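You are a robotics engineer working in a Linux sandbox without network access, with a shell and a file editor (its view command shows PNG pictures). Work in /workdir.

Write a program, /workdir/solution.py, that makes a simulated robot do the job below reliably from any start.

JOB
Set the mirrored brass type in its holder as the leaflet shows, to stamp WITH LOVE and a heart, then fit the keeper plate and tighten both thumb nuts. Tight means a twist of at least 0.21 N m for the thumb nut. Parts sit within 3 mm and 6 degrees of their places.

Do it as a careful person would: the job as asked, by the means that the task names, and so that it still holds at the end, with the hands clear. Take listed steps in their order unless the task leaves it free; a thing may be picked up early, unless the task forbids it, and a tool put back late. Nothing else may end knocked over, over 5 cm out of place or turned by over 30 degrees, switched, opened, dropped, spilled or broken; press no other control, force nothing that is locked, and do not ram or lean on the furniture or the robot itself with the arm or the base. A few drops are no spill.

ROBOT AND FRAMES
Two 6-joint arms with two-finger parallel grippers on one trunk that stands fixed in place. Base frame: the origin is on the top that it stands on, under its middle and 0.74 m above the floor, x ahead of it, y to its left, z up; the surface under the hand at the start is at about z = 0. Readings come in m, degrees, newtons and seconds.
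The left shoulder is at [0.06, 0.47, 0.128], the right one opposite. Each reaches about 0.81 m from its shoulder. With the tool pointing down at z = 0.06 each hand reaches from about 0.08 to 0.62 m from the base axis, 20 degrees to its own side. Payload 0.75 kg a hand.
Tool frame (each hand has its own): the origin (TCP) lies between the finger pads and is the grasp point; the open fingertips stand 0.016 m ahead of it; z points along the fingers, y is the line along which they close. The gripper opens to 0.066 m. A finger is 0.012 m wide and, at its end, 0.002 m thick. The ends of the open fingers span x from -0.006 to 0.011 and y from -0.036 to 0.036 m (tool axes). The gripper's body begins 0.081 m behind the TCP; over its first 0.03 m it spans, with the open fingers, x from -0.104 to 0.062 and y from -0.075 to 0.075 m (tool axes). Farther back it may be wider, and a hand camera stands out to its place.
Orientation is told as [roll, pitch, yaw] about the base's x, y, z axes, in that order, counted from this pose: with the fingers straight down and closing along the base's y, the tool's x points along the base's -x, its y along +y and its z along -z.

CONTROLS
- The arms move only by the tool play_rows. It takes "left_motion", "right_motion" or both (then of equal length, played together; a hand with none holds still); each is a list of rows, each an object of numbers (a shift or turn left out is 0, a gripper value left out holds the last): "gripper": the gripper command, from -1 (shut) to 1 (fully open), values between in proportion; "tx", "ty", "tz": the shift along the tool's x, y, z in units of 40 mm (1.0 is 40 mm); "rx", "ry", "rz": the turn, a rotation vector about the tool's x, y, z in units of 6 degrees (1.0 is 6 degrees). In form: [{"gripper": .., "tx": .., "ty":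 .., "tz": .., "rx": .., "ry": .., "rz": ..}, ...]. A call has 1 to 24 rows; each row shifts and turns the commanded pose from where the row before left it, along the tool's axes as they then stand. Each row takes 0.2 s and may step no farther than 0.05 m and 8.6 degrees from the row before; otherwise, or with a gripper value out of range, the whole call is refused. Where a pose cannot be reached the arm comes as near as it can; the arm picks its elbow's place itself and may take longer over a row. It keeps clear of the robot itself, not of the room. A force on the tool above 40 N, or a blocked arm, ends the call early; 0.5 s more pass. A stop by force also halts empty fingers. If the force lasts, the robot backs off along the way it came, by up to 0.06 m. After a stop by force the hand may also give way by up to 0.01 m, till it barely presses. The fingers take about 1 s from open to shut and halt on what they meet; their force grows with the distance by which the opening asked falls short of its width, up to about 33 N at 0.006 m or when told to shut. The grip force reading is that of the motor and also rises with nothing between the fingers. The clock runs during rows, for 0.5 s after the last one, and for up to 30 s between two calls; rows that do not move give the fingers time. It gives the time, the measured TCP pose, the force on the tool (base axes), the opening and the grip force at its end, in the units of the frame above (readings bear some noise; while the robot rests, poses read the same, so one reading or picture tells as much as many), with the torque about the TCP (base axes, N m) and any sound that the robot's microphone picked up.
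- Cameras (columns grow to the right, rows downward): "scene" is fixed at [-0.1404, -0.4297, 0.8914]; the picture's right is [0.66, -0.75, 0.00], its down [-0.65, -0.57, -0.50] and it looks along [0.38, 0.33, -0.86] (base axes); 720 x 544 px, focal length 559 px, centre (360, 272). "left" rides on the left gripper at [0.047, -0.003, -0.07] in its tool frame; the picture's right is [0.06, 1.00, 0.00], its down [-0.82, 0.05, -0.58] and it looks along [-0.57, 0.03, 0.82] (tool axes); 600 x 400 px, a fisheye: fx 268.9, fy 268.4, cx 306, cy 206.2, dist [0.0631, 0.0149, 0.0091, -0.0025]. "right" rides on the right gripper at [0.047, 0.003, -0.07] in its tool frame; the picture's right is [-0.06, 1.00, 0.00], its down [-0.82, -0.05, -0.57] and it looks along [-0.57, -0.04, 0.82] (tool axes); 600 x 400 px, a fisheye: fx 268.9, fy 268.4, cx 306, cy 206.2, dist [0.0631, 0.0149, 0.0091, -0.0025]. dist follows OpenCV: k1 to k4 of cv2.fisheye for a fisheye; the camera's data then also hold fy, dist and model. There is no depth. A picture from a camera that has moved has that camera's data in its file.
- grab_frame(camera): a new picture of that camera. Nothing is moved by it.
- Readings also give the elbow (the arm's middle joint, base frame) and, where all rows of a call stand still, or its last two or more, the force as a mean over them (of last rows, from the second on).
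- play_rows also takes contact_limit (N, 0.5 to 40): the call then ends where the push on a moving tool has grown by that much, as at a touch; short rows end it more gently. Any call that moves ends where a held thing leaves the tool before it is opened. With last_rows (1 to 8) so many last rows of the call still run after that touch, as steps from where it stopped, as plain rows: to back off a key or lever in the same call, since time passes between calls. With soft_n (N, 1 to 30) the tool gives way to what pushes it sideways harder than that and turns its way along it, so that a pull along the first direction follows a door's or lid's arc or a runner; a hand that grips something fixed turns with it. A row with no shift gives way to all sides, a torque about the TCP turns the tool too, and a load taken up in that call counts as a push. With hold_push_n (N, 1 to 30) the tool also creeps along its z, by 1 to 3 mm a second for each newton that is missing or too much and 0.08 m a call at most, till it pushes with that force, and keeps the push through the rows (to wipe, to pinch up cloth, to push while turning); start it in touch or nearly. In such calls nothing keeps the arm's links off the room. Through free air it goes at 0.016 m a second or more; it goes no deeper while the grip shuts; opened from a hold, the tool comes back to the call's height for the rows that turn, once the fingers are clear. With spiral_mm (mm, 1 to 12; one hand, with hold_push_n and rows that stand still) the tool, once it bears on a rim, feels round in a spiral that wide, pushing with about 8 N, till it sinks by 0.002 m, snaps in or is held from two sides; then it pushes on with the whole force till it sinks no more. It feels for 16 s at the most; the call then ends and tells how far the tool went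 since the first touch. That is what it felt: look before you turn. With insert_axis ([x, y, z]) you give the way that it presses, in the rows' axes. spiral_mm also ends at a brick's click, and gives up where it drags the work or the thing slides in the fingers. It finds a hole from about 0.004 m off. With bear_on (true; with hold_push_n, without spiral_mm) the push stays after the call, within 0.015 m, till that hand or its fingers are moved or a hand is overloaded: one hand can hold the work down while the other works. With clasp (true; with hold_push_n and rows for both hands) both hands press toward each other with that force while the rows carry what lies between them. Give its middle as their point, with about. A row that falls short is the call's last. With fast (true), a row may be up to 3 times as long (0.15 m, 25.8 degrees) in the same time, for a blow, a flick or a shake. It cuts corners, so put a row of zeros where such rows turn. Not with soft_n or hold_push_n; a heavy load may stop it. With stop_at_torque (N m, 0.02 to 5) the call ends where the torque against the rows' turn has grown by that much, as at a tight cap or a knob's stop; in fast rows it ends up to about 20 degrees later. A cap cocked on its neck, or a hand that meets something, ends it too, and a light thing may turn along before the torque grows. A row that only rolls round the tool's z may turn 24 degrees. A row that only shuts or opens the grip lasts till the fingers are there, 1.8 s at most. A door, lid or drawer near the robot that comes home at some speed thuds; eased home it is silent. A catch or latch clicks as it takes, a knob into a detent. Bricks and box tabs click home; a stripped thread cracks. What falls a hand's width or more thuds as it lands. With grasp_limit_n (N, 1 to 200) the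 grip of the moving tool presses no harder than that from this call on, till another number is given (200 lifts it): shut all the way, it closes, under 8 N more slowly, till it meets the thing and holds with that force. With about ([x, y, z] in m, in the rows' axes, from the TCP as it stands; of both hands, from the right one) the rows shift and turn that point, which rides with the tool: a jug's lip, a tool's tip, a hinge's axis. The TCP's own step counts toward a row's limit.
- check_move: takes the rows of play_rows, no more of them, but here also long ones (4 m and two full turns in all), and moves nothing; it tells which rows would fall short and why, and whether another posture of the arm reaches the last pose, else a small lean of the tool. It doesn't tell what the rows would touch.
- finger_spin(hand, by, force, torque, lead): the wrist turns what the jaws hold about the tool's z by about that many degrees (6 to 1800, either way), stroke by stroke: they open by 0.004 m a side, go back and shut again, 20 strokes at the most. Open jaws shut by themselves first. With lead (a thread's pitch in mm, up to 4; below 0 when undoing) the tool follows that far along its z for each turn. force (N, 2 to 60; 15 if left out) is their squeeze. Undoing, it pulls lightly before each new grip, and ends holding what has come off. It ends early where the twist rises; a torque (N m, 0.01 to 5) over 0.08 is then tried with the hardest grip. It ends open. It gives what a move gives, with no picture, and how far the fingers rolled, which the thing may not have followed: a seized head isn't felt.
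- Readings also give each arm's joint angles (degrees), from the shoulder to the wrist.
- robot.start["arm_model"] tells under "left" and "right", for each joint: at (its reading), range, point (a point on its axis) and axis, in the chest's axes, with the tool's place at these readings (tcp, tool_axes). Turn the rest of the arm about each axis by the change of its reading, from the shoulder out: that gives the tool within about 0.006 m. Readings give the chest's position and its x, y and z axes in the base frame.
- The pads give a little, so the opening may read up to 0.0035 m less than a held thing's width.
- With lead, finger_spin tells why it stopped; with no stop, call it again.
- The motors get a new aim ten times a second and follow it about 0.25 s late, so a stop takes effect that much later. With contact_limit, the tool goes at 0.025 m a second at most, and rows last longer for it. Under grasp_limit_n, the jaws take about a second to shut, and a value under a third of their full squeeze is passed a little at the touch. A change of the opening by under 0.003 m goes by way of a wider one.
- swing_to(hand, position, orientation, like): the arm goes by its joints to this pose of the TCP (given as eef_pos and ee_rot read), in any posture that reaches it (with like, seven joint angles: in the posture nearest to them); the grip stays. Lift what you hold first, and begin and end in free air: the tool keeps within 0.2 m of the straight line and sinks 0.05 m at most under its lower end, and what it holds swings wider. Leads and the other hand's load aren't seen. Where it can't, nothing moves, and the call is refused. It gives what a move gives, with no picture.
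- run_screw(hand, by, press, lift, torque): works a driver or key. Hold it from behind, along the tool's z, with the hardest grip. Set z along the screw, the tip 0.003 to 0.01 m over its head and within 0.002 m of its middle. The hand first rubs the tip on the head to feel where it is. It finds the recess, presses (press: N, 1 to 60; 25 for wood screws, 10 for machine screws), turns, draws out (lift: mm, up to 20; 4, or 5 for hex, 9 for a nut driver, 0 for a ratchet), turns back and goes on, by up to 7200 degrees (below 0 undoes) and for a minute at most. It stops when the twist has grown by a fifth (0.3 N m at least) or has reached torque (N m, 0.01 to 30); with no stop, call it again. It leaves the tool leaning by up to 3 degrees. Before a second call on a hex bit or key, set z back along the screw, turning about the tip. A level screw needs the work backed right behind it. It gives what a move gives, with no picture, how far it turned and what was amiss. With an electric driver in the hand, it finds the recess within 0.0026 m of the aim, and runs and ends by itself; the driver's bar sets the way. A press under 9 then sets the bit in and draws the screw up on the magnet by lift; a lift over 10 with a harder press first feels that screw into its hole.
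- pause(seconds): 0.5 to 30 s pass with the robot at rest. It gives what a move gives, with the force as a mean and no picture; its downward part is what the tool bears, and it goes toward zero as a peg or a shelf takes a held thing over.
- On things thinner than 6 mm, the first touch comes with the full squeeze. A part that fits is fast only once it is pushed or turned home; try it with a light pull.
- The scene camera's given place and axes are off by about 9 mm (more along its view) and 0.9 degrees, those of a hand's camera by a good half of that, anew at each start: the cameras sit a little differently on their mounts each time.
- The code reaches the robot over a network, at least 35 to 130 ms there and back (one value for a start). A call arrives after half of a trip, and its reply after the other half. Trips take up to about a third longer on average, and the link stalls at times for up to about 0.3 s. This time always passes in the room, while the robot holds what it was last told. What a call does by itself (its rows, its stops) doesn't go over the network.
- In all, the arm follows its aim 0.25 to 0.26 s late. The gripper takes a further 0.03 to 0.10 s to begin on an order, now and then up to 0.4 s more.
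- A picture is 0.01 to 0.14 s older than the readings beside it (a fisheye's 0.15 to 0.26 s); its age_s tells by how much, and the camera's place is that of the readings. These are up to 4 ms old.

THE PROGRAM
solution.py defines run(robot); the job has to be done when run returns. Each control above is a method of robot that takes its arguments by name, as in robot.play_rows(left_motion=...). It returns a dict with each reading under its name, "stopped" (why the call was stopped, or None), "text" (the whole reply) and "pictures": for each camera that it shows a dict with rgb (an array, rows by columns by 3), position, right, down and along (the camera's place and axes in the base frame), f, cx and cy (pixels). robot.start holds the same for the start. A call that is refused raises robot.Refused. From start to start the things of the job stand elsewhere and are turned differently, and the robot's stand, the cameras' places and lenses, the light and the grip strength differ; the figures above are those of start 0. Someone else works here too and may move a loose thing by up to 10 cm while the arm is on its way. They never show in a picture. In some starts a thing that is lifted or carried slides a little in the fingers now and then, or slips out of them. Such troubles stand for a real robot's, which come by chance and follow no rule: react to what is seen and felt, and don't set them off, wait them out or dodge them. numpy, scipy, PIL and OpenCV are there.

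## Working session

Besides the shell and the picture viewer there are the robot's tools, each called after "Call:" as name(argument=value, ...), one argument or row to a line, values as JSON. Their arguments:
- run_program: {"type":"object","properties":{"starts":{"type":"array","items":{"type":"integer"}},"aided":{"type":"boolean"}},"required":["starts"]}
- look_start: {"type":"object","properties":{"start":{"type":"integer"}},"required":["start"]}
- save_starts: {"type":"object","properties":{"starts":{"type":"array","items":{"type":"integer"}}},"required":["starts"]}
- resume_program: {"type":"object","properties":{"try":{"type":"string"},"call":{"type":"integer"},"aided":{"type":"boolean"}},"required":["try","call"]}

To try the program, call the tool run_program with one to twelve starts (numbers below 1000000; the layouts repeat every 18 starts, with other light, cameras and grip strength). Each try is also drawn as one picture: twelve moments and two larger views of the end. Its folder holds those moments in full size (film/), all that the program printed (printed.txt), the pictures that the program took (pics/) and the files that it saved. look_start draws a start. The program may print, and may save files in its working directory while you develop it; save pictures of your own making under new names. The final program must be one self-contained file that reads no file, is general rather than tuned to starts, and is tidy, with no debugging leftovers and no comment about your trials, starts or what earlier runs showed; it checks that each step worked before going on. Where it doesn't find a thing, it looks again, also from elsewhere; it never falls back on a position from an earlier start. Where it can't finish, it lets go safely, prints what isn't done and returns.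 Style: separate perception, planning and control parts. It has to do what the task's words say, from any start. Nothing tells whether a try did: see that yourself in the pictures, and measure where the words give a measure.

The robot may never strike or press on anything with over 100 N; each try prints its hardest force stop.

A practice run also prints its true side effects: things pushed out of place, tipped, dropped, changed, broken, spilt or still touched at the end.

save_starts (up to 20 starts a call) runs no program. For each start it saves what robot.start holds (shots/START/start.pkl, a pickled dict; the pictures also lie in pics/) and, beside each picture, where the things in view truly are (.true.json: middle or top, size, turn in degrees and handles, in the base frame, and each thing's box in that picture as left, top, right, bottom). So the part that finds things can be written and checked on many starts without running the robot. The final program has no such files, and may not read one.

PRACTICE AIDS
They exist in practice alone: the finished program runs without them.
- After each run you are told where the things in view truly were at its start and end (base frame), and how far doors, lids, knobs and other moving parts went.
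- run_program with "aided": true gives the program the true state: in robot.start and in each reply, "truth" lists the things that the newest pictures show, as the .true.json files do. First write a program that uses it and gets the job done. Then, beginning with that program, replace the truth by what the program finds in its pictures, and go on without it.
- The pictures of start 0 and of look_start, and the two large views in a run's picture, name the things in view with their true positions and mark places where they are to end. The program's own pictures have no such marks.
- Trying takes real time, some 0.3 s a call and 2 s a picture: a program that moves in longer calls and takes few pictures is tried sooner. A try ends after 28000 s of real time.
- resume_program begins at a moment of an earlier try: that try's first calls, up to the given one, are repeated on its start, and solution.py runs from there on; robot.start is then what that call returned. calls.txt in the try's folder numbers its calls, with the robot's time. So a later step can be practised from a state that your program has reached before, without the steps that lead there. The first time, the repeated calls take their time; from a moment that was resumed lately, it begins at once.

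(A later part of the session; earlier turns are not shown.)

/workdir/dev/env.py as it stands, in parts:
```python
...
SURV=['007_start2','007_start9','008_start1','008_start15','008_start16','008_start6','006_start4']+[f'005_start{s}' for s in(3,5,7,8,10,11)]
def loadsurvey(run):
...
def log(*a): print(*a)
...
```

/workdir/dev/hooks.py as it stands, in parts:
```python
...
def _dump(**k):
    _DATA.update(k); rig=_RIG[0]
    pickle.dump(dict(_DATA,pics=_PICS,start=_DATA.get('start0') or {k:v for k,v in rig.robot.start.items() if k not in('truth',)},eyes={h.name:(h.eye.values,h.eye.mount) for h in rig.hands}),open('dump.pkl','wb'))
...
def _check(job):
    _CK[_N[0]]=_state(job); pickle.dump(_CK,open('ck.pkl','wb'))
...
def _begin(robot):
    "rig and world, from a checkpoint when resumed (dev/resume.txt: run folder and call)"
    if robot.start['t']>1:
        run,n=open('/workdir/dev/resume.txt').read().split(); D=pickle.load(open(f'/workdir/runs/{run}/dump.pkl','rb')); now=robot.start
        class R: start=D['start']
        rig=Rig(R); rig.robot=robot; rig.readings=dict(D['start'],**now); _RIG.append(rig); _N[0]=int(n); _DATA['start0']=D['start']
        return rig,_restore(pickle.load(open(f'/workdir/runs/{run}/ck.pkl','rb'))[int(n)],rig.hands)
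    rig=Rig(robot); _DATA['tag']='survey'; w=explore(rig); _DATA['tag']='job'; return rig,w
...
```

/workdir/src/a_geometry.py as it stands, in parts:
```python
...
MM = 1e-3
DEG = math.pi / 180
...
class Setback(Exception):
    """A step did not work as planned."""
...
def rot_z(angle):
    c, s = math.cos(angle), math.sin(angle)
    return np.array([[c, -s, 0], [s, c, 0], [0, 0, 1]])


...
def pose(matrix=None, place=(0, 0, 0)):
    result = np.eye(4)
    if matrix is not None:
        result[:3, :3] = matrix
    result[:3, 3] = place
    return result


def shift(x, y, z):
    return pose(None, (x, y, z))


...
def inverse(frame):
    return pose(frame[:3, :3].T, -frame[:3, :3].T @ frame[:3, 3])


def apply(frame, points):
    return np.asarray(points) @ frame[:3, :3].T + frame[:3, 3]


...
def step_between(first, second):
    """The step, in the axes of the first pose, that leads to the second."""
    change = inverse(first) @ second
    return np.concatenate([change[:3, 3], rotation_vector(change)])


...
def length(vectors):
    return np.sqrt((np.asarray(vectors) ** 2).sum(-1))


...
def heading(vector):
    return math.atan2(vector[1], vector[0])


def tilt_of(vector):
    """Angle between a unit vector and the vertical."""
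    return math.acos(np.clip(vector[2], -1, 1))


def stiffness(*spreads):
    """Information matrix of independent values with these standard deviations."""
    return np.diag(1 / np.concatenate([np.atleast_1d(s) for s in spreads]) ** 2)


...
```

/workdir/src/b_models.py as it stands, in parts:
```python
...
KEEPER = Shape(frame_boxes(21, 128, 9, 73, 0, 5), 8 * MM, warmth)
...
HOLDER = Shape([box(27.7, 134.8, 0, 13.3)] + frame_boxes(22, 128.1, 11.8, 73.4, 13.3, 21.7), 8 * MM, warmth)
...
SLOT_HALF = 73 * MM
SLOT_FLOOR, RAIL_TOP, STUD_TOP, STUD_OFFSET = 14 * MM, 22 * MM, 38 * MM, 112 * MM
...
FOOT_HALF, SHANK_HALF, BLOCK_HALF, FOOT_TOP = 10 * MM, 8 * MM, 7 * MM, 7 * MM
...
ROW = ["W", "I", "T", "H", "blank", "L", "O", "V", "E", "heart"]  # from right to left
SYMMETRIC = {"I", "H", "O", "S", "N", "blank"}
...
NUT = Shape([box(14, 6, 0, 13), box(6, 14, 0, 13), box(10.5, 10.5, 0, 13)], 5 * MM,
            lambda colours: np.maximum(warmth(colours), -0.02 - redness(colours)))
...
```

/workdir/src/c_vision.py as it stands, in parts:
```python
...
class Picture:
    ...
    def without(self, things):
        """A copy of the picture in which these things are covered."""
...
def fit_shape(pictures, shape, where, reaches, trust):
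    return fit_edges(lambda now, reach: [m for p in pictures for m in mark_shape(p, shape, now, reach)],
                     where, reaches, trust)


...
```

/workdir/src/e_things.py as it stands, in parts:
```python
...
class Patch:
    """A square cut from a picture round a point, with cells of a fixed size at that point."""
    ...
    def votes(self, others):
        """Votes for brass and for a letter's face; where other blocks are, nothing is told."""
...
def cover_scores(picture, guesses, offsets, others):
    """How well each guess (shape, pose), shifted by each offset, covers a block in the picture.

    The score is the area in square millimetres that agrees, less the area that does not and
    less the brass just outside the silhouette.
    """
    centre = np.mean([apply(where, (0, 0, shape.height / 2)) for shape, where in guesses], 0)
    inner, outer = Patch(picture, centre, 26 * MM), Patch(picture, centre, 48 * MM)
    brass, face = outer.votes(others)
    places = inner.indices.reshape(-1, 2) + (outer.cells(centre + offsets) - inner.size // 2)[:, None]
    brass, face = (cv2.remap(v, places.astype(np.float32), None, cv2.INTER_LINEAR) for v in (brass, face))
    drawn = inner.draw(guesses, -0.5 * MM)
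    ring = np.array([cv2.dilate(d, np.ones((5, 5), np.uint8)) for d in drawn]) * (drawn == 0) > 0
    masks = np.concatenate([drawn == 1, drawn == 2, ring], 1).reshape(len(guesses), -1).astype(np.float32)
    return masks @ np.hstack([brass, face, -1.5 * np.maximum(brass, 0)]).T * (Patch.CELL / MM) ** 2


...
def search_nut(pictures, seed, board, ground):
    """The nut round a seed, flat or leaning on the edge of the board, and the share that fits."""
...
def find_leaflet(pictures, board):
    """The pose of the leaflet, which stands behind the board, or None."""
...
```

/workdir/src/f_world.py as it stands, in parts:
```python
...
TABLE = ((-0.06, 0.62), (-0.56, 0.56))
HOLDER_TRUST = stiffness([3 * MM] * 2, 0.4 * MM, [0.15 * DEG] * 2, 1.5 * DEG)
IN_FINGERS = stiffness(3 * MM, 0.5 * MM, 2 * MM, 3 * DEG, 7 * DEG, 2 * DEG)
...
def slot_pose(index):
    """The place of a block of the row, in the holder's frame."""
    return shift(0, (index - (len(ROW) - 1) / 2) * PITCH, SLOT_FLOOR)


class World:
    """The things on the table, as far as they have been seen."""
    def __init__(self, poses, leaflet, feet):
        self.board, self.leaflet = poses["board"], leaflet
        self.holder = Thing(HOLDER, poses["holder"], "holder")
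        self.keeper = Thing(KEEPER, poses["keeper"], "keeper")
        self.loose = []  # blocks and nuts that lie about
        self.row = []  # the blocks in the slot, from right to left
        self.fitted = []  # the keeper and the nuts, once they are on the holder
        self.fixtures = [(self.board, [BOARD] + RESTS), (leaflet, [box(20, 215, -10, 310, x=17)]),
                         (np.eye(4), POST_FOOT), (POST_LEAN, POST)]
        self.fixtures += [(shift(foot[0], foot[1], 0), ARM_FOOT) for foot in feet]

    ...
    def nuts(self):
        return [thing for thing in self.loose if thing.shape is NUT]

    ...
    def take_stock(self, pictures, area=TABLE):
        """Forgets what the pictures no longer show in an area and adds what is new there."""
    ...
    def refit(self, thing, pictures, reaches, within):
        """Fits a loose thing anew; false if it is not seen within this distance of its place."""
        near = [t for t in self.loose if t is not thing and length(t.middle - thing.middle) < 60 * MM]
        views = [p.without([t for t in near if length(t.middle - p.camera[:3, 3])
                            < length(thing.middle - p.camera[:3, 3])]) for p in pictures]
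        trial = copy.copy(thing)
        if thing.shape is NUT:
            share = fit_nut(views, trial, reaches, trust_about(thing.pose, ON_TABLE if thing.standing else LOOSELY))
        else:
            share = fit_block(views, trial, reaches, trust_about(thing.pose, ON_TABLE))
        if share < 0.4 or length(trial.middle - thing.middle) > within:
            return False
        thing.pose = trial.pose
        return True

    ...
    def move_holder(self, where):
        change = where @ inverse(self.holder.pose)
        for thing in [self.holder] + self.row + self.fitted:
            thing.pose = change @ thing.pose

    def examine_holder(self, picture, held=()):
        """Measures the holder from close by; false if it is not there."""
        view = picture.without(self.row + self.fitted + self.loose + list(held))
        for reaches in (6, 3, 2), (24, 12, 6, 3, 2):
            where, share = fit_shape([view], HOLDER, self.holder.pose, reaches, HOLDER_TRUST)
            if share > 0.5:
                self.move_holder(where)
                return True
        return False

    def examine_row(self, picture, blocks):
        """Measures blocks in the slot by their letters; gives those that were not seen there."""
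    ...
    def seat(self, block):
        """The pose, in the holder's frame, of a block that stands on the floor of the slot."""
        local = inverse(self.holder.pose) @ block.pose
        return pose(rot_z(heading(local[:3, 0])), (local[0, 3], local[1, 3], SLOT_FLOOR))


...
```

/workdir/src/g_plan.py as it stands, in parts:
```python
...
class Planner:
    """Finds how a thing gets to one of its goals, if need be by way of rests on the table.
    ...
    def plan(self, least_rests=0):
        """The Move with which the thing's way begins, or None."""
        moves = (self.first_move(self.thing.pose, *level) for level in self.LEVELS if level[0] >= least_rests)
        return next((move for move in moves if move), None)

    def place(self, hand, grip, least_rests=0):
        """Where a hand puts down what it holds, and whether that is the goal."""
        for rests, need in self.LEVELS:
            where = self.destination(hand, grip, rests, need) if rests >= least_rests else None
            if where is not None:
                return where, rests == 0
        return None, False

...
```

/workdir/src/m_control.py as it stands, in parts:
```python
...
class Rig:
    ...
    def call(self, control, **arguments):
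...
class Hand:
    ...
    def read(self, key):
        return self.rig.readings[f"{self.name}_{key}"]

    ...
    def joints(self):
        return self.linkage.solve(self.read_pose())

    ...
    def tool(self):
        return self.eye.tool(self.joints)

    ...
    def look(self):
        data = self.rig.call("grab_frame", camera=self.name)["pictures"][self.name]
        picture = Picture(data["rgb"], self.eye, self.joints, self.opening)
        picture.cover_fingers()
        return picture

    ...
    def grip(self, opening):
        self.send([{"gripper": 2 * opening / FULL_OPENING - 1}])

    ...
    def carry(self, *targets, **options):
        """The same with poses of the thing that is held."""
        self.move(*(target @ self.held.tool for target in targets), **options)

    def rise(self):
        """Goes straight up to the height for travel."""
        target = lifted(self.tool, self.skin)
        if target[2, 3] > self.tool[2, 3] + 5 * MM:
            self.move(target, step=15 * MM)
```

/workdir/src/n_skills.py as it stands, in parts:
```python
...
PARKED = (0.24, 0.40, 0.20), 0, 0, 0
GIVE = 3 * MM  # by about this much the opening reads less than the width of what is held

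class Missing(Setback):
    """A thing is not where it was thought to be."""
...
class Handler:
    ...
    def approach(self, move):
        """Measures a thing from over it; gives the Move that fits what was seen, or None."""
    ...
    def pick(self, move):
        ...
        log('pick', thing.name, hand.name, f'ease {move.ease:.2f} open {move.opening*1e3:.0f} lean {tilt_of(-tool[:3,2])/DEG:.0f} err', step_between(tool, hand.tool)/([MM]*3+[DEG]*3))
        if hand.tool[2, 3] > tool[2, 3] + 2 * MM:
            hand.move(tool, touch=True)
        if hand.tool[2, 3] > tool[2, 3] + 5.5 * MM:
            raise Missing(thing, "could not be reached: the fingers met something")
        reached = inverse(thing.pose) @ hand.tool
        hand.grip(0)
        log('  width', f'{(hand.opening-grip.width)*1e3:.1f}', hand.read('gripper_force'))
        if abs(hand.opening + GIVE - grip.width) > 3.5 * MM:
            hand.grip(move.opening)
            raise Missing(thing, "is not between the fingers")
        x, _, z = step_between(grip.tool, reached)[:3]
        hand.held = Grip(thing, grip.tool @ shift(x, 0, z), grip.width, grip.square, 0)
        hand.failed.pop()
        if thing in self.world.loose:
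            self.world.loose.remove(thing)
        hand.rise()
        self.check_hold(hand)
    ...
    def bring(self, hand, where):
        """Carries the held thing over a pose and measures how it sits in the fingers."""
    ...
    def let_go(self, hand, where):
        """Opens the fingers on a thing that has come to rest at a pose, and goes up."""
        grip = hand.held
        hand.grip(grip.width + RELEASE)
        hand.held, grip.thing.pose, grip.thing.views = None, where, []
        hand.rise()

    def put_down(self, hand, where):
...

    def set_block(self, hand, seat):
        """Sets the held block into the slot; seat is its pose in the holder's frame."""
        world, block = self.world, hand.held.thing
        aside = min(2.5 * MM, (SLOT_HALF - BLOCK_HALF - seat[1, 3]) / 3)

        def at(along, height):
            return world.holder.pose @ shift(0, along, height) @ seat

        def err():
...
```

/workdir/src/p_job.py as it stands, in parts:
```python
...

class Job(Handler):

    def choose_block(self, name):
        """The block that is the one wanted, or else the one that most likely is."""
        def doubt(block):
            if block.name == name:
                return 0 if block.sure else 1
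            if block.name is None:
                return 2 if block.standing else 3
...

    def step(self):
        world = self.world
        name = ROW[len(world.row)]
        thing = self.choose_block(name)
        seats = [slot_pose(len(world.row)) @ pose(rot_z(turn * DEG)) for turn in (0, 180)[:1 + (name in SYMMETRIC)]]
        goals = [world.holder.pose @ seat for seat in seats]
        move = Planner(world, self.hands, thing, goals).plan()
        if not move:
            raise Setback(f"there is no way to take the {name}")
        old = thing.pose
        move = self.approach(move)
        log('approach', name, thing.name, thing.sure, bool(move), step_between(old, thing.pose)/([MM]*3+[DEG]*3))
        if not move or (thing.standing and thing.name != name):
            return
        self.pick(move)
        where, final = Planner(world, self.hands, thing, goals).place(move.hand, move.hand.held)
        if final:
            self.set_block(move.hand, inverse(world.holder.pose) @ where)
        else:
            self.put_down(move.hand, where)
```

View /tmp/m.png

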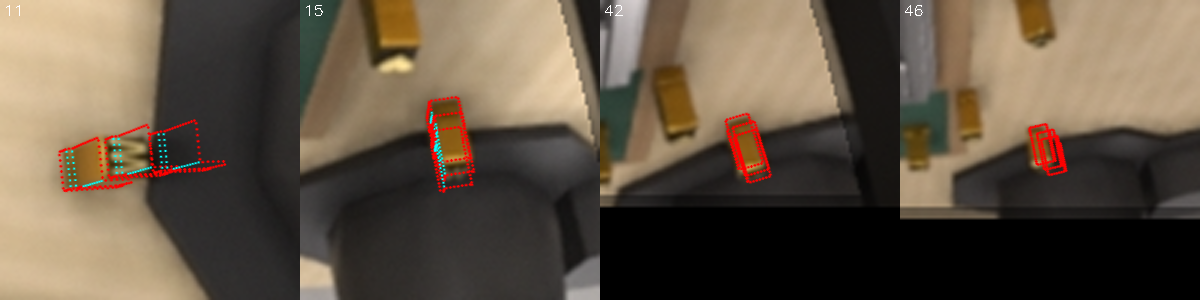

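```bash
cd /workdir; python3 - <<'E'
f='/workdir/src/e_things.py'; s=open(f).read()
s=s.replace('''    less the brass just outside the silhouette.
''','''    less the brass just outside the silhouette. A black top counts only along with brass.
''')
s=s.replace('''    masks = np.concatenate([drawn == 1, drawn == 2, ring], 1).reshape(len(guesses), -1).astype(np.float32)
    return masks @ np.hstack([brass, face, -1.5 * np.maximum(brass, 0)]).T * (Patch.CELL / MM) ** 2''','''    body, top, beyond = (mask.reshape(len(guesses), -1).astype(np.float32) @ votes.T for mask, votes in
                         ((drawn == 1, brass), (drawn == 2, face), (ring, np.maximum(brass, 0))))
    return (body + np.minimum(top, 3 * np.maximum(body, 0)) - 1.5 * beyond) * (Patch.CELL / MM) ** 2''')
open(f,'w').write(s)
f='/workdir/src/f_world.py'; s=open(f).read()
s=s.replace('''        self.loose = []  # blocks''','''        self.anchor = poses["holder"]  # the holder's pose as it was seen from many sides
        self.loose = []  # blocks''')
s=s.replace('''        for reaches in (6, 3, 2), (24, 12, 6, 3, 2):
            where, share = fit_shape([view], HOLDER, self.holder.pose, reaches, HOLDER_TRUST)
            if share > 0.5:
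                self.move_holder(where)
                return True
        return False''','''        where, share = fit_shape([view], HOLDER, self.anchor, (6, 3, 2), HOLDER_TRUST)
        log('  holder', step_between(self.anchor, where)/([MM]*3+[DEG]*3), round(share, 2))
        if share > 0.45:
            self.move_holder(where)
        return share > 0.45''')
s=s.replace('HOLDER_TRUST = stiffness([3 * MM] * 2, 0.4 * MM,','HOLDER_TRUST = stiffness(2 * MM, 0.7 * MM, 0.4 * MM,')
s=s.replace('''        if thing.shape is NUT:
            found, share = search_nut([picture]''','''        if thing is self.keeper:
            where, share = fit_shape([picture.without(self.loose)], KEEPER, thing.pose, (8, 4, 2), HOLDER_TRUST)
            thing.pose = where if share > 0.5 else thing.pose
            return share > 0.5
        if thing.shape is NUT:
            found, share = search_nut([picture]''')
open(f,'w').write(s)
f='/workdir/src/m_control.py'; s=open(f).read()
s=s.replace("self.move(target, step=15 * MM)","self.move(target, step=15 * MM, rest=1)"); open(f,'w').write(s)
f='/workdir/src/n_skills.py'; s=open(f).read()
s=s.replace('GIVE = 3 * MM','GIVE = 1.1 * MM').replace('> 3.5 * MM:\n            hand.grip(move.opening)','> 3 * MM:\n            hand.grip(move.opening)')
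s=s[:s.index('    def set_block(')]+'''    def offset(self, hand, seat):
        """How far the held thing is from its seat, along the holder's axes."""
        return (inverse(self.world.holder.pose) @ hand.carried)[:3, 3] - seat[:3, 3]

    def steer(self, hand, seat, *offsets, **options):
        """Carries the held thing through offsets (millimetres, the holder's axes) from its seat."""
        hand.carry(*(self.world.holder.pose @ shift(*np.array(offset) * MM) @ seat for offset in offsets), **options)
        log('   steer', offsets[-1], self.offset(hand, seat) / MM, step_between(self.world.holder.pose @ seat, hand.carried)[3:] / DEG, hand.read('contact_force')[2])
        return self.offset(hand, seat) / MM

    def line_up(self, hand, seat, offset, within):
        for _ in range(4):
            if (np.abs(self.steer(hand, seat, offset, step=6 * MM) - offset) < within).all():
                return

    def set_block(self, hand, seat):
        """Sets the held block into the slot, flush with one wall; seat is in the holder's frame."""
        world, block = self.world, hand.held.thing
        picture = self.bring(hand, world.holder.pose @ shift(0, 3 * MM, 0) @ seat)
        if not world.examine_holder(picture, [block]):
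            raise Missing(world.holder, "is not where it was")
        aside = min(2.5, (SLOT_HALF - BLOCK_HALF - seat[1, 3]) / MM / 3)
        self.line_up(hand, seat, (0, 3.5, 40), (1.8, 1.8, 3))
        self.steer(hand, seat, (0, 3.5, 22), (0, aside, 12), step=8 * MM)
        for across in 0, 0, 1, -1, 2, -2:
            if self.steer(hand, seat, (across, aside, 2.5), step=4 * MM, touch=True)[2] < 5.3:
                break
        else:
            raise Setback(f"the {block.name} does not go into the slot")
        for _ in range(3):
            if abs(self.steer(hand, seat, (2, 0.2, 1.5), step=2 * MM, touch=True)[1]) < 1:
                break
        x, y, z = self.steer(hand, seat, (2, 0.2, -1), step=2 * MM, touch=True)
        world.row.append(block)
        self.let_go(hand, world.holder.pose @ shift(x * MM, y * MM, 0) @ seat)
        picture = hand.look()
        world.examine_holder(picture)
        unseen = world.examine_row(picture, world.row)
        log('  row', [b.name for b in unseen], *[f"{b.name}:{(world.seat(b)[:2,3]-slot_pose(i)[:2,3])*1e3}{(heading(world.seat(b)[:3,0])/DEG+90)%180-90:.0f}" for i, b in enumerate(world.row)])

    def fit_keeper(self, hand, seat):
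        world = self.world
        picture = self.bring(hand, world.holder.pose @ shift(45 * MM, 0, 0) @ seat)
        world.examine_holder(picture, [world.keeper])
        picture = self.bring(hand, world.holder.pose @ shift(1 * MM, 0, 0) @ seat)
        self.line_up(hand, seat, (1.1, 0, 31), (1, 1, 2))
        hand.look()
        for across in 1.1, 1.1, 2, 0.2, 3, -0.8:
            if self.steer(hand, seat, (across, 0, 18), step=3 * MM, touch=True)[2] < 21:
                break
        hand.look()
        for across in 0.5, 0.5, -0.5, 1.5, -1.5:
            if self.steer(hand, seat, (across, 0, 10), step=3 * MM, touch=True)[2] < 13.5:
                break
        self.steer(hand, seat, (0.5, 0, 1.5), step=3 * MM, touch=True)
        world.fitted.append(world.keeper)
        self.let_go(hand, world.holder.pose @ seat)
        hand.look()

    def screw_nut(self, hand, seat):
        world, nut = self.world, hand.held.thing
        picture = self.bring(hand, world.holder.pose @ seat)
        world.examine_holder(picture, [nut])
        self.line_up(hand, seat, (0, 0, 5), (0.8, 0.8, 2))
        hand.look()
        self.steer(hand, seat, (0, 0, -1), step=2 * MM, touch=True)
        self.steer(hand, seat, (0, 0, -4), step=2 * MM, touch=True)
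        hand.look()
'''
open(f,'w').write(s)
f='/workdir/src/p_job.py'; s=open(f).read()
s=s[:s.index('    def step(self)')]+'''    def next_task(self):
        """The name of what is to be fitted next, the thing itself, its seats and the skill for it."""
        world = self.world
        if len(world.row) < len(ROW):
            name = ROW[len(world.row)]
            turns = (0, 180) if name in SYMMETRIC else (0,)
            return name, self.choose_block(name), turned(slot_pose(len(world.row)), turns), self.set_block
        if not world.fitted:
            return "keeper", world.keeper, turned(shift(0, 0, RAIL_TOP), (0, 180)), self.fit_keeper
        nut = world.nuts[0]
        studs = [shift(0, side * STUD_OFFSET, STUD_TOP) for side in (1, -1)]
        studs = [s for s in studs if all(length(t.middle - (world.holder.pose @ s)[:3, 3]) > 0.03 for t in world.fitted)]
        stud = min(studs, key=lambda s: length(nut.middle - (world.holder.pose @ s)[:3, 3]))
        return "nut", nut, turned(stud, range(0, 360, 30)), self.screw_nut

    def step(self):
        world = self.world
        name, thing, seats, fit = self.next_task()
        goals = [world.holder.pose @ seat for seat in seats]
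        move = Planner(world, self.hands, thing, goals).plan()
        if not move:
            raise Setback(f"there is no way to take the {name}")
        old = thing.pose
        move = self.approach(move)
        log('approach', name, thing.name, thing.sure, bool(move), step_between(old, thing.pose)/([MM]*3+[DEG]*3))
        if not move or (thing.standing and thing.name != name):
            return
        self.pick(move)
        where, final = Planner(world, self.hands, thing, goals).place(move.hand, move.hand.held)
        if final:
            fit(move.hand, inverse(world.holder.pose) @ where)
        else:
            self.put_down(move.hand, where)
'''
s=s.replace('class Job(Handler)','''def turned(seat, angles):
    return [seat @ pose(rot_z(angle * DEG)) for angle in angles]


class Job(Handler)''')
open(f,'w').write(s)
E
cat > dev/m_a.py <<'E'
def run(robot):
    try:
        rig,world=_begin(robot); job=Job(rig,world); log('world',[(t.name,round(tilt_of(t.pose[:3,2])/DEG)) for t in world.loose])
        for i in range(36):
            _check(job); _dump()
            if any(h.held for h in rig.hands): break
            job.step()
        h=next(h for h in rig.hands if h.held)
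        for i in range(4):
            z=h.tool[:3,3]; rig.call('finger_spin',hand=h.name,by=360,force=15,torque=.25,lead=1.0); log('spin',(h.tool[:3,3]-z)/MM,h.joints[5]/DEG,h.opening); h.look()
    except Exception: log(traceback.format_exc()); print('EXC')
    _dump()
E
sed -i "s/name,round(tilt_of(t.pose\[:3,2\])\/DEG)) for t in world.loose\])/&/" dev/m_a.py; dev/build.sh m_a.py; cat > dev/v5.py <<'E'
exec(open('/workdir/dev/env.py').read())
for run in (sys.argv[1:] or SURV):
    eyes,P,ps,W,T=loadsurvey(run); t0=time.process_time()
    w=World(ps,find_leaflet(P,ps['board']),[apply(e.base,e.linkage.shoulder) for e in eyes.values()]); w.take_stock(P)
    out=[]; left={k:t for k,t in T.items() if k not in('holder','keeper') and k[:3]!='typ'}
    for b in w.loose:
        k=min(T,key=lambda k:length(apply(W,T[k]['centre'])-b.middle)); t=T[k]; e=length((apply(W,t['centre'])-b.middle)[:2])*1e3; left.pop(k,None); tl=round(tilt_of(b.pose[:3,2])/DEG)
        if e>3.5 or abs(tl-t['tilt'])>3 or (b.standing and (b.name or '').lower()[:3]!=k[:3]): out.append(f"{k}:{b.name} {tl}/{t['tilt']} {e:.1f}")
    print(run,len(w.loose),f'{time.process_time()-t0:.0f}s','MISSED' if left else '',list(left),'; '.join(out),flush=True)
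E
python3 dev/v5.py > /tmp/v5.txt 2>&1 &
```

```text
2091 solution.py
```

Call:
run_program(
  starts=[8,12,2],
)

```text
start 8: the program ran to its end; ended at 578 s after 316 calls; force stops 0; side effects: none; picture: runs/014_start8/film.png
truly, at the start (base frame, m): steel type holder middle [0.252, 0.06, 0.027], turned -90.0 degrees; letter w type block middle [0.419, 0.278, 0.025], turned 28.0 degrees; letter i type block middle [0.419, -0.246, 0.025], turned 57.0 degrees; letter t type block middle [0.284, -0.134, 0.025], turned -26.0 degrees; letter h type block middle [0.25, -0.228, 0.025], turned 98.0 degrees; blank type block middle [0.144, 0.14, 0.013], turned 158.0 degrees; letter l type block middle [0.396, 0.081, 0.025], turned -132.0 degrees; letter o type block middle [0.432, 0.093, 0.025], turned -162.0 degrees; letter v type block middle [0.345, -0.248, 0.025], turned 144.0 degrees; letter e type block middle [0.151, 0.023, 0.017], turned 32.0 degrees; heart type block middle [0.377, 0.288, 0.025], turned -98.0 degrees; black keeper plate middle [0.34, 0.06, 0.023], turned -90.0 degrees; thumb nut middle [0.431, 0.03, 0.015], turned -44.0 degrees; thumb nut middle [0.445, -0.116, 0.012], turned -63.0 degrees; letter n type block middle [0.295, 0.26, 0.025], turned -90.0 degrees; letter s type block middle [0.35, 0.26, 0.025], turned -90.0 degrees
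truly, at the end (base frame, m): steel type holder middle [0.252, 0.06, 0.027], turned -90.0 degrees; letter w type block middle [0.251, -0.005, 0.039], turned -91.0 degrees; letter i type block middle [0.252, 0.009, 0.039], turned 89.0 degrees; letter t type block middle [0.252, 0.023, 0.039], turned -91.0 degrees; letter h type block middle [0.252, 0.037, 0.039], turned 89.0 degrees; blank type block middle [0.252, 0.052, 0.035], turned 89.0 degrees; letter l type block middle [0.252, 0.066, 0.039], turned -91.0 degrees; letter o type block middle [0.252, 0.08, 0.039], turned 90.0 degrees; letter v type block middle [0.252, 0.095, 0.039], turned -90.0 degrees; letter e type block middle [0.252, 0.109, 0.039], turned -90.0 degrees; heart type block middle [0.252, 0.124, 0.039], turned -90.0 degrees; black keeper plate middle [0.251, 0.06, 0.033], turned -91.0 degrees; thumb nut middle [0.252, -0.052, 0.043], turned -84.0 degrees; thumb nut middle [0.33, -0.085, 0.015], turned -69.0 degrees; type board middle [0.32, 0.06, 0.01], turned -90.0 degrees; letter n type block middle [0.295, 0.26, 0.025], turned -90.0 degrees

start 12: the program ran to its end; ended at 217 s after 131 calls; force stops 0; side effects: type t is still touched; type i is still touched; picture: runs/014_start12/film.png
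truly, at the start (base frame, m): steel type holder middle [0.252, -0.04, 0.027], turned -90.0 degrees; letter w type block middle [0.381, 0.246, 0.025], turned 77.0 degrees; letter i type block middle [0.423, -0.271, 0.025], turned 161.0 degrees; letter t type block middle [0.401, 0.02, 0.025], turned -108.0 degrees; letter h type block middle [0.282, -0.381, 0.017], turned 71.0 degrees; blank type block middle [0.345, 0.316, 0.013], turned 92.0 degrees; letter l type block middle [0.172, -0.224, 0.007], turned -46.0 degrees; letter o type block middle [0.435, -0.036, 0.025], turned 117.0 degrees; letter v type block middle [0.154, -0.085, 0.017], turned -176.0 degrees; letter e type block middle [0.413, -0.12, 0.025], turned -34.0 degrees; heart type block middle [0.465, 0.115, 0.017], turned -162.0 degrees; black keeper plate middle [0.34, -0.04, 0.023], turned -90.0 degrees; thumb nut middle [0.118, 0.261, 0.007], turned 111.0 degrees; thumb nut middle [0.293, -0.214, 0.015], turned -87.0 degrees; letter s type block middle [0.35, 0.16, 0.025], turned -90.0 degrees; letter n type block middle [0.295, 0.16, 0.025], turned -90.0 degrees
truly, at the end (base frame, m): steel type holder middle [0.252, -0.04, 0.027], turned -90.0 degrees; letter w type block middle [0.253, -0.105, 0.039], turned -90.0 degrees; letter i type block middle [0.252, -0.085, 0.039], turned -89.0 degrees; letter t type block middle [0.252, -0.07, 0.048], turned -90.0 degrees; letter h type block middle [0.282, -0.381, 0.017], turned 71.0 degrees; blank type block middle [0.345, 0.316, 0.013], turned 92.0 degrees; letter l type block middle [0.172, -0.224, 0.007], turned -46.0 degrees; letter o type block middle [0.435, -0.036, 0.025], turned 117.0 degrees; letter v type block middle [0.154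, -0.085, 0.017], turned -176.0 degrees; letter e type block middle [0.413, -0.12, 0.025], turned -34.0 degrees; black keeper plate middle [0.34, -0.04, 0.023], turned -90.0 degrees; thumb nut middle [0.118, 0.261, 0.007], turned 111.0 degrees; thumb nut middle [0.293, -0.214, 0.015], turned -87.0 degrees; type board middle [0.32, -0.04, 0.01], turned -90.0 degrees; letter n type block middle [0.295, 0.16, 0.025], turned -90.0 degrees; letter s type block middle [0.35, 0.16, 0.025], turned -90.0 degrees
EXC

start 2: the program ran to its end; ended at 174 s after 98 calls; force stops 0; side effects: none; picture: runs/014_start2/film.png
truly, at the start (base frame, m): steel type holder middle [0.204, 0.052, 0.027], turned -90.0 degrees; letter w type block middle [0.094, 0.346, 0.017], turned -170.0 degrees; letter i type block middle [0.123, -0.264, 0.007], turned -173.0 degrees; letter t type block middle [0.368, -0.129, 0.025], turned -109.0 degrees; letter h type block middle [0.129, 0.05, 0.007], turned 26.0 degrees; blank type block middle [0.262, 0.345, 0.021], turned 152.0 degrees; letter l type block middle [0.143, -0.195, 0.017], turned -97.0 degrees; letter o type block middle [0.117, 0.108, 0.017], turned 36.0 degrees; letter v type block middle [0.248, -0.28, 0.007], turned -69.0 degrees; letter e type block middle [0.203, -0.248, 0.025], turned -134.0 degrees; heart type block middle [0.154, 0.229, 0.025], turned 0.0 degrees; black keeper plate middle [0.292, 0.052, 0.023], turned -90.0 degrees; thumb nut middle [0.329, 0.358, 0.015], turned -118.0 degrees; thumb nut middle [0.384, -0.054, 0.015], turned -55.0 degrees; letter s type block middle [0.301, 0.252, 0.025], turned -90.0 degrees; type board middle [0.272, 0.052, 0.01], turned -90.0 degrees
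truly, at the end (base frame, m): steel type holder middle [0.204, 0.052, 0.027], turned -90.0 degrees; letter w type block middle [0.205, -0.012, 0.039], turned -89.0 degrees; letter i type block middle [0.123, -0.264, 0.007], turned -173.0 degrees; letter t type block middle [0.368, -0.129, 0.025], turned -109.0 degrees; letter h type block middle [0.124, -0.063, 0.007], turned 59.0 degrees; blank type block middle [0.262, 0.345, 0.021], turned 152.0 degrees; letter l type block middle [0.143, -0.195, 0.017], turned -97.0 degrees; letter o type block middle [0.117, 0.108, 0.017], turned 36.0 degrees; letter v type block middle [0.248, -0.28, 0.007], turned -69.0 degrees; letter e type block middle [0.203, -0.248, 0.025], turned -134.0 degrees; heart type block middle [0.154, 0.229, 0.025], turned 0.0 degrees; black keeper plate middle [0.292, 0.052, 0.023], turned -90.0 degrees; thumb nut middle [0.329, 0.358, 0.015], turned -118.0 degrees; thumb nut middle [0.384, -0.054, 0.015], turned -55.0 degrees; letter a type block middle [0.191, 0.282, 0.025], turned -90.0 degrees; letter n type block middle [0.246, 0.252, 0.025], turned -90.0 degrees
EXC
```

```bash
cd /workdir; cat /tmp/v5.txt | cut -c1-160; sed 's/ t=[0-9]* cpu=[0-9]*//' runs/014_start8/log.txt > /tmp/l; grep -n "row \[" /tmp/l | tail -1 | cut -c1-400; awk '/approach keeper/{f=1} f' /tmp/l | cut -c1-420
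```

```text
007_start2 15 12s  [] 
007_start9 15 12s  [] 
008_start1 15 13s  [] 
008_start15 15 11s  [] a:A 0/0 4.2
008_start16 15 10s  [] 
008_start6 15 10s  [] l:None 180/0 0.4
006_start4 15 13s  [] 
005_start3 15 16s MISSED ['nut0.051'] l:nut 0/90 189.2
005_start5 15 18s  [] blank:None 90/0 16.3
005_start7 15 17s  [] 
005_start8 15 17s  [] nut-0.116:nut 0/44 4.0
005_start10 15 20s  [] 
005_start11 15 15s  [] 
137:[235]   row [] W:[-0.09 -0.76]-3 I:[ 0.18 -1.06]-1 T:[-0.01 -1.23]-1 H:[ 0.02 -1.5 ]-2 blank:[ 0.91 -0.27]-0 L:[ 0.24 -1.38]-0 O:[ 0.16 -1.85]-3 V:[ 0.08 -0.57]-0 E:[ 0.02 -0.74]0 heart:[ 0.2  -1.03]-1
[237] approach keeper keeper False True [ 0.2   0.02  0.16 -0.01  0.   -0.03]
[239] pick keeper left ease 1.00 open 58 lean 0 err [-0.67  0.84 -0.82  0.01 -0.12  0.01]
[240]   width -0.7 33.0
[243]   held True [-0.02 -0.52  1.93 -1.61  0.36  0.24]
[243]   holder [ 0.68 -0.49  0.21 -0.06 -0.    0.25] 0.55
[245]   held True [ 2.63  0.25  0.17  0.88  0.3  -0.06]
[246]    steer (1.1, 0, 31) [ 1.12 -0.59 33.04] [-0.51 -0.29 -0.08] 1.2
[247]    steer (1.1, 0, 31) [ 0.08  1.77 30.96] [ 0.19  0.11 -0.16] -0.8
[248]    steer (1.1, 0, 31) [ 0.34 -0.13 30.46] [ 0.19  0.21 -0.06] -2.1
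[250]    steer (1.1, 0, 18) [ 2.32 -2.19 23.2 ] [-0.21 -0.19 -0.08] 10.3
[251]    steer (1.1, 0, 18) [ 2.44 -2.32 23.22] [-0.3  -0.29 -0.18] 7.9
[252]    steer (2, 0, 18) [ 2.45 -2.44 23.22] [-0.4  -0.29 -0.19] 9.4
[253]    steer (0.2, 0, 18) [ 2.45 -2.47 23.23] [-0.51 -0.29 -0.09] 8.1
[254]    steer (3, 0, 18) [ 2.46 -2.57 23.23] [-0.51 -0.39 -0.09] 9.5
[255]    steer (-0.8, 0, 18) [ 2.49 -2.55 23.26] [-0.81 -0.49 -0.1 ] 7.5
[257]    steer (0.5, 0, 10) [ 2.51 -2.68 22.77] [-0.91 -0.59  0.1 ] 14.7
[258]    steer (0.5, 0, 10) [ 2.51 -2.68 22.87] [-0.91 -0.59  0.1 ] 14.7
[259]    steer (-0.5, 0, 10) [ 2.53 -2.81 22.38] [-1.01 -0.69  0.2 ] 15.1
[260]    steer (1.5, 0, 10) [ 2.29 -2.34 21.96] [-1.21 -0.3   0.1 ] 14.9
[261]    steer (-1.5, 0, 10) [ 2.33 -2.31 21.97] [-1.01 -0.59  0.2 ] 14.5
[262]    steer (0.5, 0, 1.5) [ 1.08 -2.3   5.14] [-0.41 -0.28  0.01] 1.2
[267] approach nut nut True True [ 0.69 -0.36  0.04 -0.01  0.02  5.69]
[269] pick nut left ease 1.00 open 43 lean 20 err [-1.06 -0.62 -2.51  0.16 -0.65 -0.38]
[271]   width -0.7 32.6
[274]   held True [-0.2   0.27 -1.15  1.25 -0.22 -0.2 ]
[276] put nut [ 255. -135.    8.] [ 2.01 -2.63  2.84 -0.42 -0.53  0.06]
[281] approach nut nut True True [-6.1   1.77  7.   -1.68 36.84  7.07]
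[283] pick nut right ease 1.00 open 43 lean 3 err [-0.15  0.49 -2.04  0.03  0.03 -0.05]
[285]   width -2.4 32.6
[288]   held True [-2.62 -0.11 -0.38  0.48  2.98  0.11]
[290] put nut [330. -90.   8.] [-0.04 -0.08 -0.15  0.08  0.01 -0.05]
[294] approach nut nut True True [ 1.29 -2.41  0.02  0.01 -0.   23.06]
[296] pick nut right ease 1.00 open 43 lean 0 err [-0.45  0.85 -0.56 -0.22  0.    0.08]
[297]   width -0.7 33.6
[300]   held True [0.4  0.5  0.63 2.52 1.8  0.03]
[300]   holder [ 0.5   0.76 -0.06  0.01  0.01 -0.02] 0.79
[301]    steer (0, 0, 5) [2.26 0.36 5.37] [0.3  0.01 0.14] 1.7
[302]    steer (0, 0, 5) [1.39 0.96 5.  ] [ 0.19 -0.28  0.15] -0.4
[303]    steer (0, 0, 5) [ 0.37 -0.9   5.04] [-0.27 -0.08  0.12] -1.2
[304]    steer (0, 0, 5) [ 0.14 -0.8   5.11] [-0.23  0.01  0.11] -0.2
[306]    steer (0, 0, -1) [0.85 0.72 0.16] [ 0.19 -0.05 -0.02] 0.4
[307]    steer (0, 0, -4) [ 0.19 -0.42 -5.54] [ 0.11  0.01 -0.08] 0.1
[309] finger_spin {'hand': 'right', 'by': 360, 'force': 15, 'torque': 0.25, 'lead': 1.0}  None | fingers rolled: 360.0 / strokes: 4
[309] spin [ 0.42 -0.4   0.22] -0.7882569423602654 0.0405
[311] finger_spin {'hand': 'right', 'by': 360, 'force': 15, 'torque': 0.25, 'lead': 1.0}  None | fingers rolled: 360.0 / strokes: 4
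[311] spin [-0.02 -0.09 -3.19] -1.7126410290171312 0.0393
[313] finger_spin {'hand': 'right', 'by': 360, 'force': 15, 'torque': 0.25, 'lead': 1.0}  None | fingers rolled: 360.0 / strokes: 4
[313] spin [-0.63 -1.4  -0.62] -3.2012235986068514 0.0404
[315] finger_spin {'hand': 'right', 'by': 360, 'force': 15, 'torque': 0.25, 'lead': 1.0}  None | fingers rolled: 360.0 / strokes: 4
[315] spin [ 1.98 -1.18 -1.79] 104.84227131959541 0.0401
```

```bash
cd /workdir; sed 's/ t=[0-9]* cpu=[0-9]*//' runs/014_start12/log.txt | awk '/approach I/{f=1} f' | grep -v "^  File\|^    " | cut -c1-150;  sed 's/ t=[0-9]* cpu=[0-9]*//' runs/014_start2/log.txt | tail -22 | grep -v "^  File\|^    " | cut -c1-150
```

```text
[80] approach I T False True [  -0.37    0.32   -0.     -0.01   -0.09 -179.99]
[83] approach I I True True [ -0.72   0.59   0.    -0.01   0.02 179.2 ]
[85] pick I right ease 1.00 open 32 lean 0 err [-1.26 -0.55 -1.35 -0.29 -0.46 -0.18]
[86]   width -0.9 22.9
[89]   held True [-2.15 -0.48 -0.04  0.19  2.42  0.5 ]
[89]   holder [-0.2   0.07  0.21  0.01  0.01 -0.03] 0.9
[90]    steer (0, 3.5, 40) [-1.67  3.65 41.87] [ 0.13  0.53 -0.15] -1.5
[91]    steer (0, 2.5, 12) [-0.85  3.64 11.39] [-0.08  0.12 -0.  ] 0.8
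[92]    steer (0, 2.5, 2.5) [0.38 3.68 3.11] [-0.18  0.12  0.11] 2.6
[93]    steer (2, 0.2, 1.5) [0.41 3.53 3.09] [-0.28 -0.18  0.3 ] 1.0
[94]    steer (2, 0.2, 1.5) [0.54 3.61 3.19] [-0.39 -0.07 -0.09] -0.1
[95]    steer (2, 0.2, 1.5) [0.45 3.5  3.09] [-0.39 -0.08  0.01] 3.5
[96]    steer (2, 0.2, -1) [0.49 3.92 2.97] [-0.58 -0.07  0.42] 9.1
[99]   holder [ 0.44  0.28  0.21  0.02 -0.02 -0.19] 0.89
[99]   row [] W:[ 0.34 -0.59]0 I:[0.37 3.48]1
[103] approach T T False True [-0.53  0.41 -0.02  0.06 -0.01 -0.34]
[105] pick T left ease 1.00 open 30 lean 10 err [-0.6  -0.77 -2.19  0.24 -0.16  0.01]
[107]   width -0.5 23.3
[110]   held True [-0.6   0.13  1.66 -0.1   1.34  0.37]
[112] put T [180. -30.   0.] [ 0.76 -0.91  1.73 -0.66 -0.19 -0.08]
[117] approach T T True True [ 0.96  0.04  0.01 -0.01  0.    0.57]
[119] pick T right ease 1.00 open 32 lean 0 err [ 1.95 -0.19 -0.86 -0.13  0.19 -0.  ]
[120]   width -0.8 23.6
[123]   held True [ 1.62 -0.14  1.96 -0.33  0.26 -0.69]
[123]   holder [ 0.16  0.12  0.05 -0.04 -0.01 -0.07] 0.79
[124]    steer (0, 3.5, 40) [-1.12  4.43 40.69] [ 0.43 -0.02  0.24] 0.8
[125]    steer (0, 2.5, 12) [-0.5   3.63 12.14] [ 0.25 -0.01 -0.  ] 0.4
[126]    steer (0, 2.5, 2.5) [0.07 7.35 9.56] [ 1.14 -0.42  0.03] 9.6
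[127]    steer (0, 2.5, 2.5) [0.07 7.35 9.36] [ 1.14 -0.42  0.13] 9.7
[128]    steer (1, 2.5, 2.5) [0.2  5.56 9.47] [ 0.83 -0.31  0.42] 6.8
[129]    steer (-1, 2.5, 2.5) [0.21 5.3  9.37] [ 0.74 -0.31  0.12] 8.5
[130]    steer (2, 2.5, 2.5) [0.24 5.35 9.27] [ 0.83 -0.21  0.52] 7.9
[131]    steer (-2, 2.5, 2.5) [0.46 7.16 8.89] [ 1.15 -0.72 -0.16] 9.1
[131] Traceback (most recent call last):
<run_path>.Setback: the T does not go into the slot

[74]    steer (2, 0.2, 1.5) [0.72 0.22 0.89] [-0.11  0.06  0.26] -1.6
[75]    steer (2, 0.2, -1) [ 0.64  0.24 -0.72] [0.09 0.07 0.25] 5.0
[78]   holder [ 0.1  -0.1   0.05 -0.05 -0.01 -0.12] 0.77
[78]   row [] W:[0.49 0.3 ]0
[81] approach I None False True [ 0.41  0.03 -0.46  0.02 -0.37  0.  ]
[83] pick None left ease 1.00 open 32 lean 20 err [-0.39  0.84 -1.73 -0.09  0.27 -0.06]
[84]   width -1.0 32.3
[87]   held True [0.13 0.1  0.01 0.72 2.48 0.44]
[89] put None [127.67 -46.71   6.88] [-0.07 -0.16  1.09 -0.06 -0.26  0.06]
[95] approach I None False True [-0.27 -0.01 -0.17  0.   -0.97  0.01]
[97] pick None right ease 1.00 open 32 lean 40 err [ 10.75  -1.08 -12.82   0.27   0.43  -0.04]
[98] Traceback (most recent call last):
<run_path>.Missing: the block could not be reached: the fingers met something
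```

```bash
cd /workdir; ls; ls src dev; wc -l src/*
```

```text
dev
pics
runs
shots
solution.py
src
start0
dev:
ba0.py
ba1.py
base0.py
base1.py
build.sh
env.py
fing.pkl
fing0.py
fing1.py
fit0.py
hooks.py
kin1.py
lay.py
m_a.py
m_b.py
m_collect.py
m_servo.py
m_servo2.py
mont.py
mv.py
mv2.py
mv3.py
p1.py
poses.pkl
t1.py
t2.py
t3.py
t4.py
t5.py
t6.py
t7.py
t8.py
t9.py
v1.py
v10.py
v2.py
v2b.py
v2c.py
v2d.py
v3.py
v4.py
v5.py
v6.py
v7.py
v8.py
v9.py
vis0.py
w1.py
w2.py
w3.py
w4.py

src:
a_geometry.py
b_models.py
c_vision.py
d_calibrate.py
e_things.py
f_world.py
g_plan.py
m_control.py
n_skills.py
p_job.py
  180 src/a_geometry.py
  216 src/b_models.py
  238 src/c_vision.py
  147 src/d_calibrate.py
  313 src/e_things.py
  184 src/f_world.py
  311 src/g_plan.py
  134 src/m_control.py
  226 src/n_skills.py
   68 src/p_job.py
 2017 total
```

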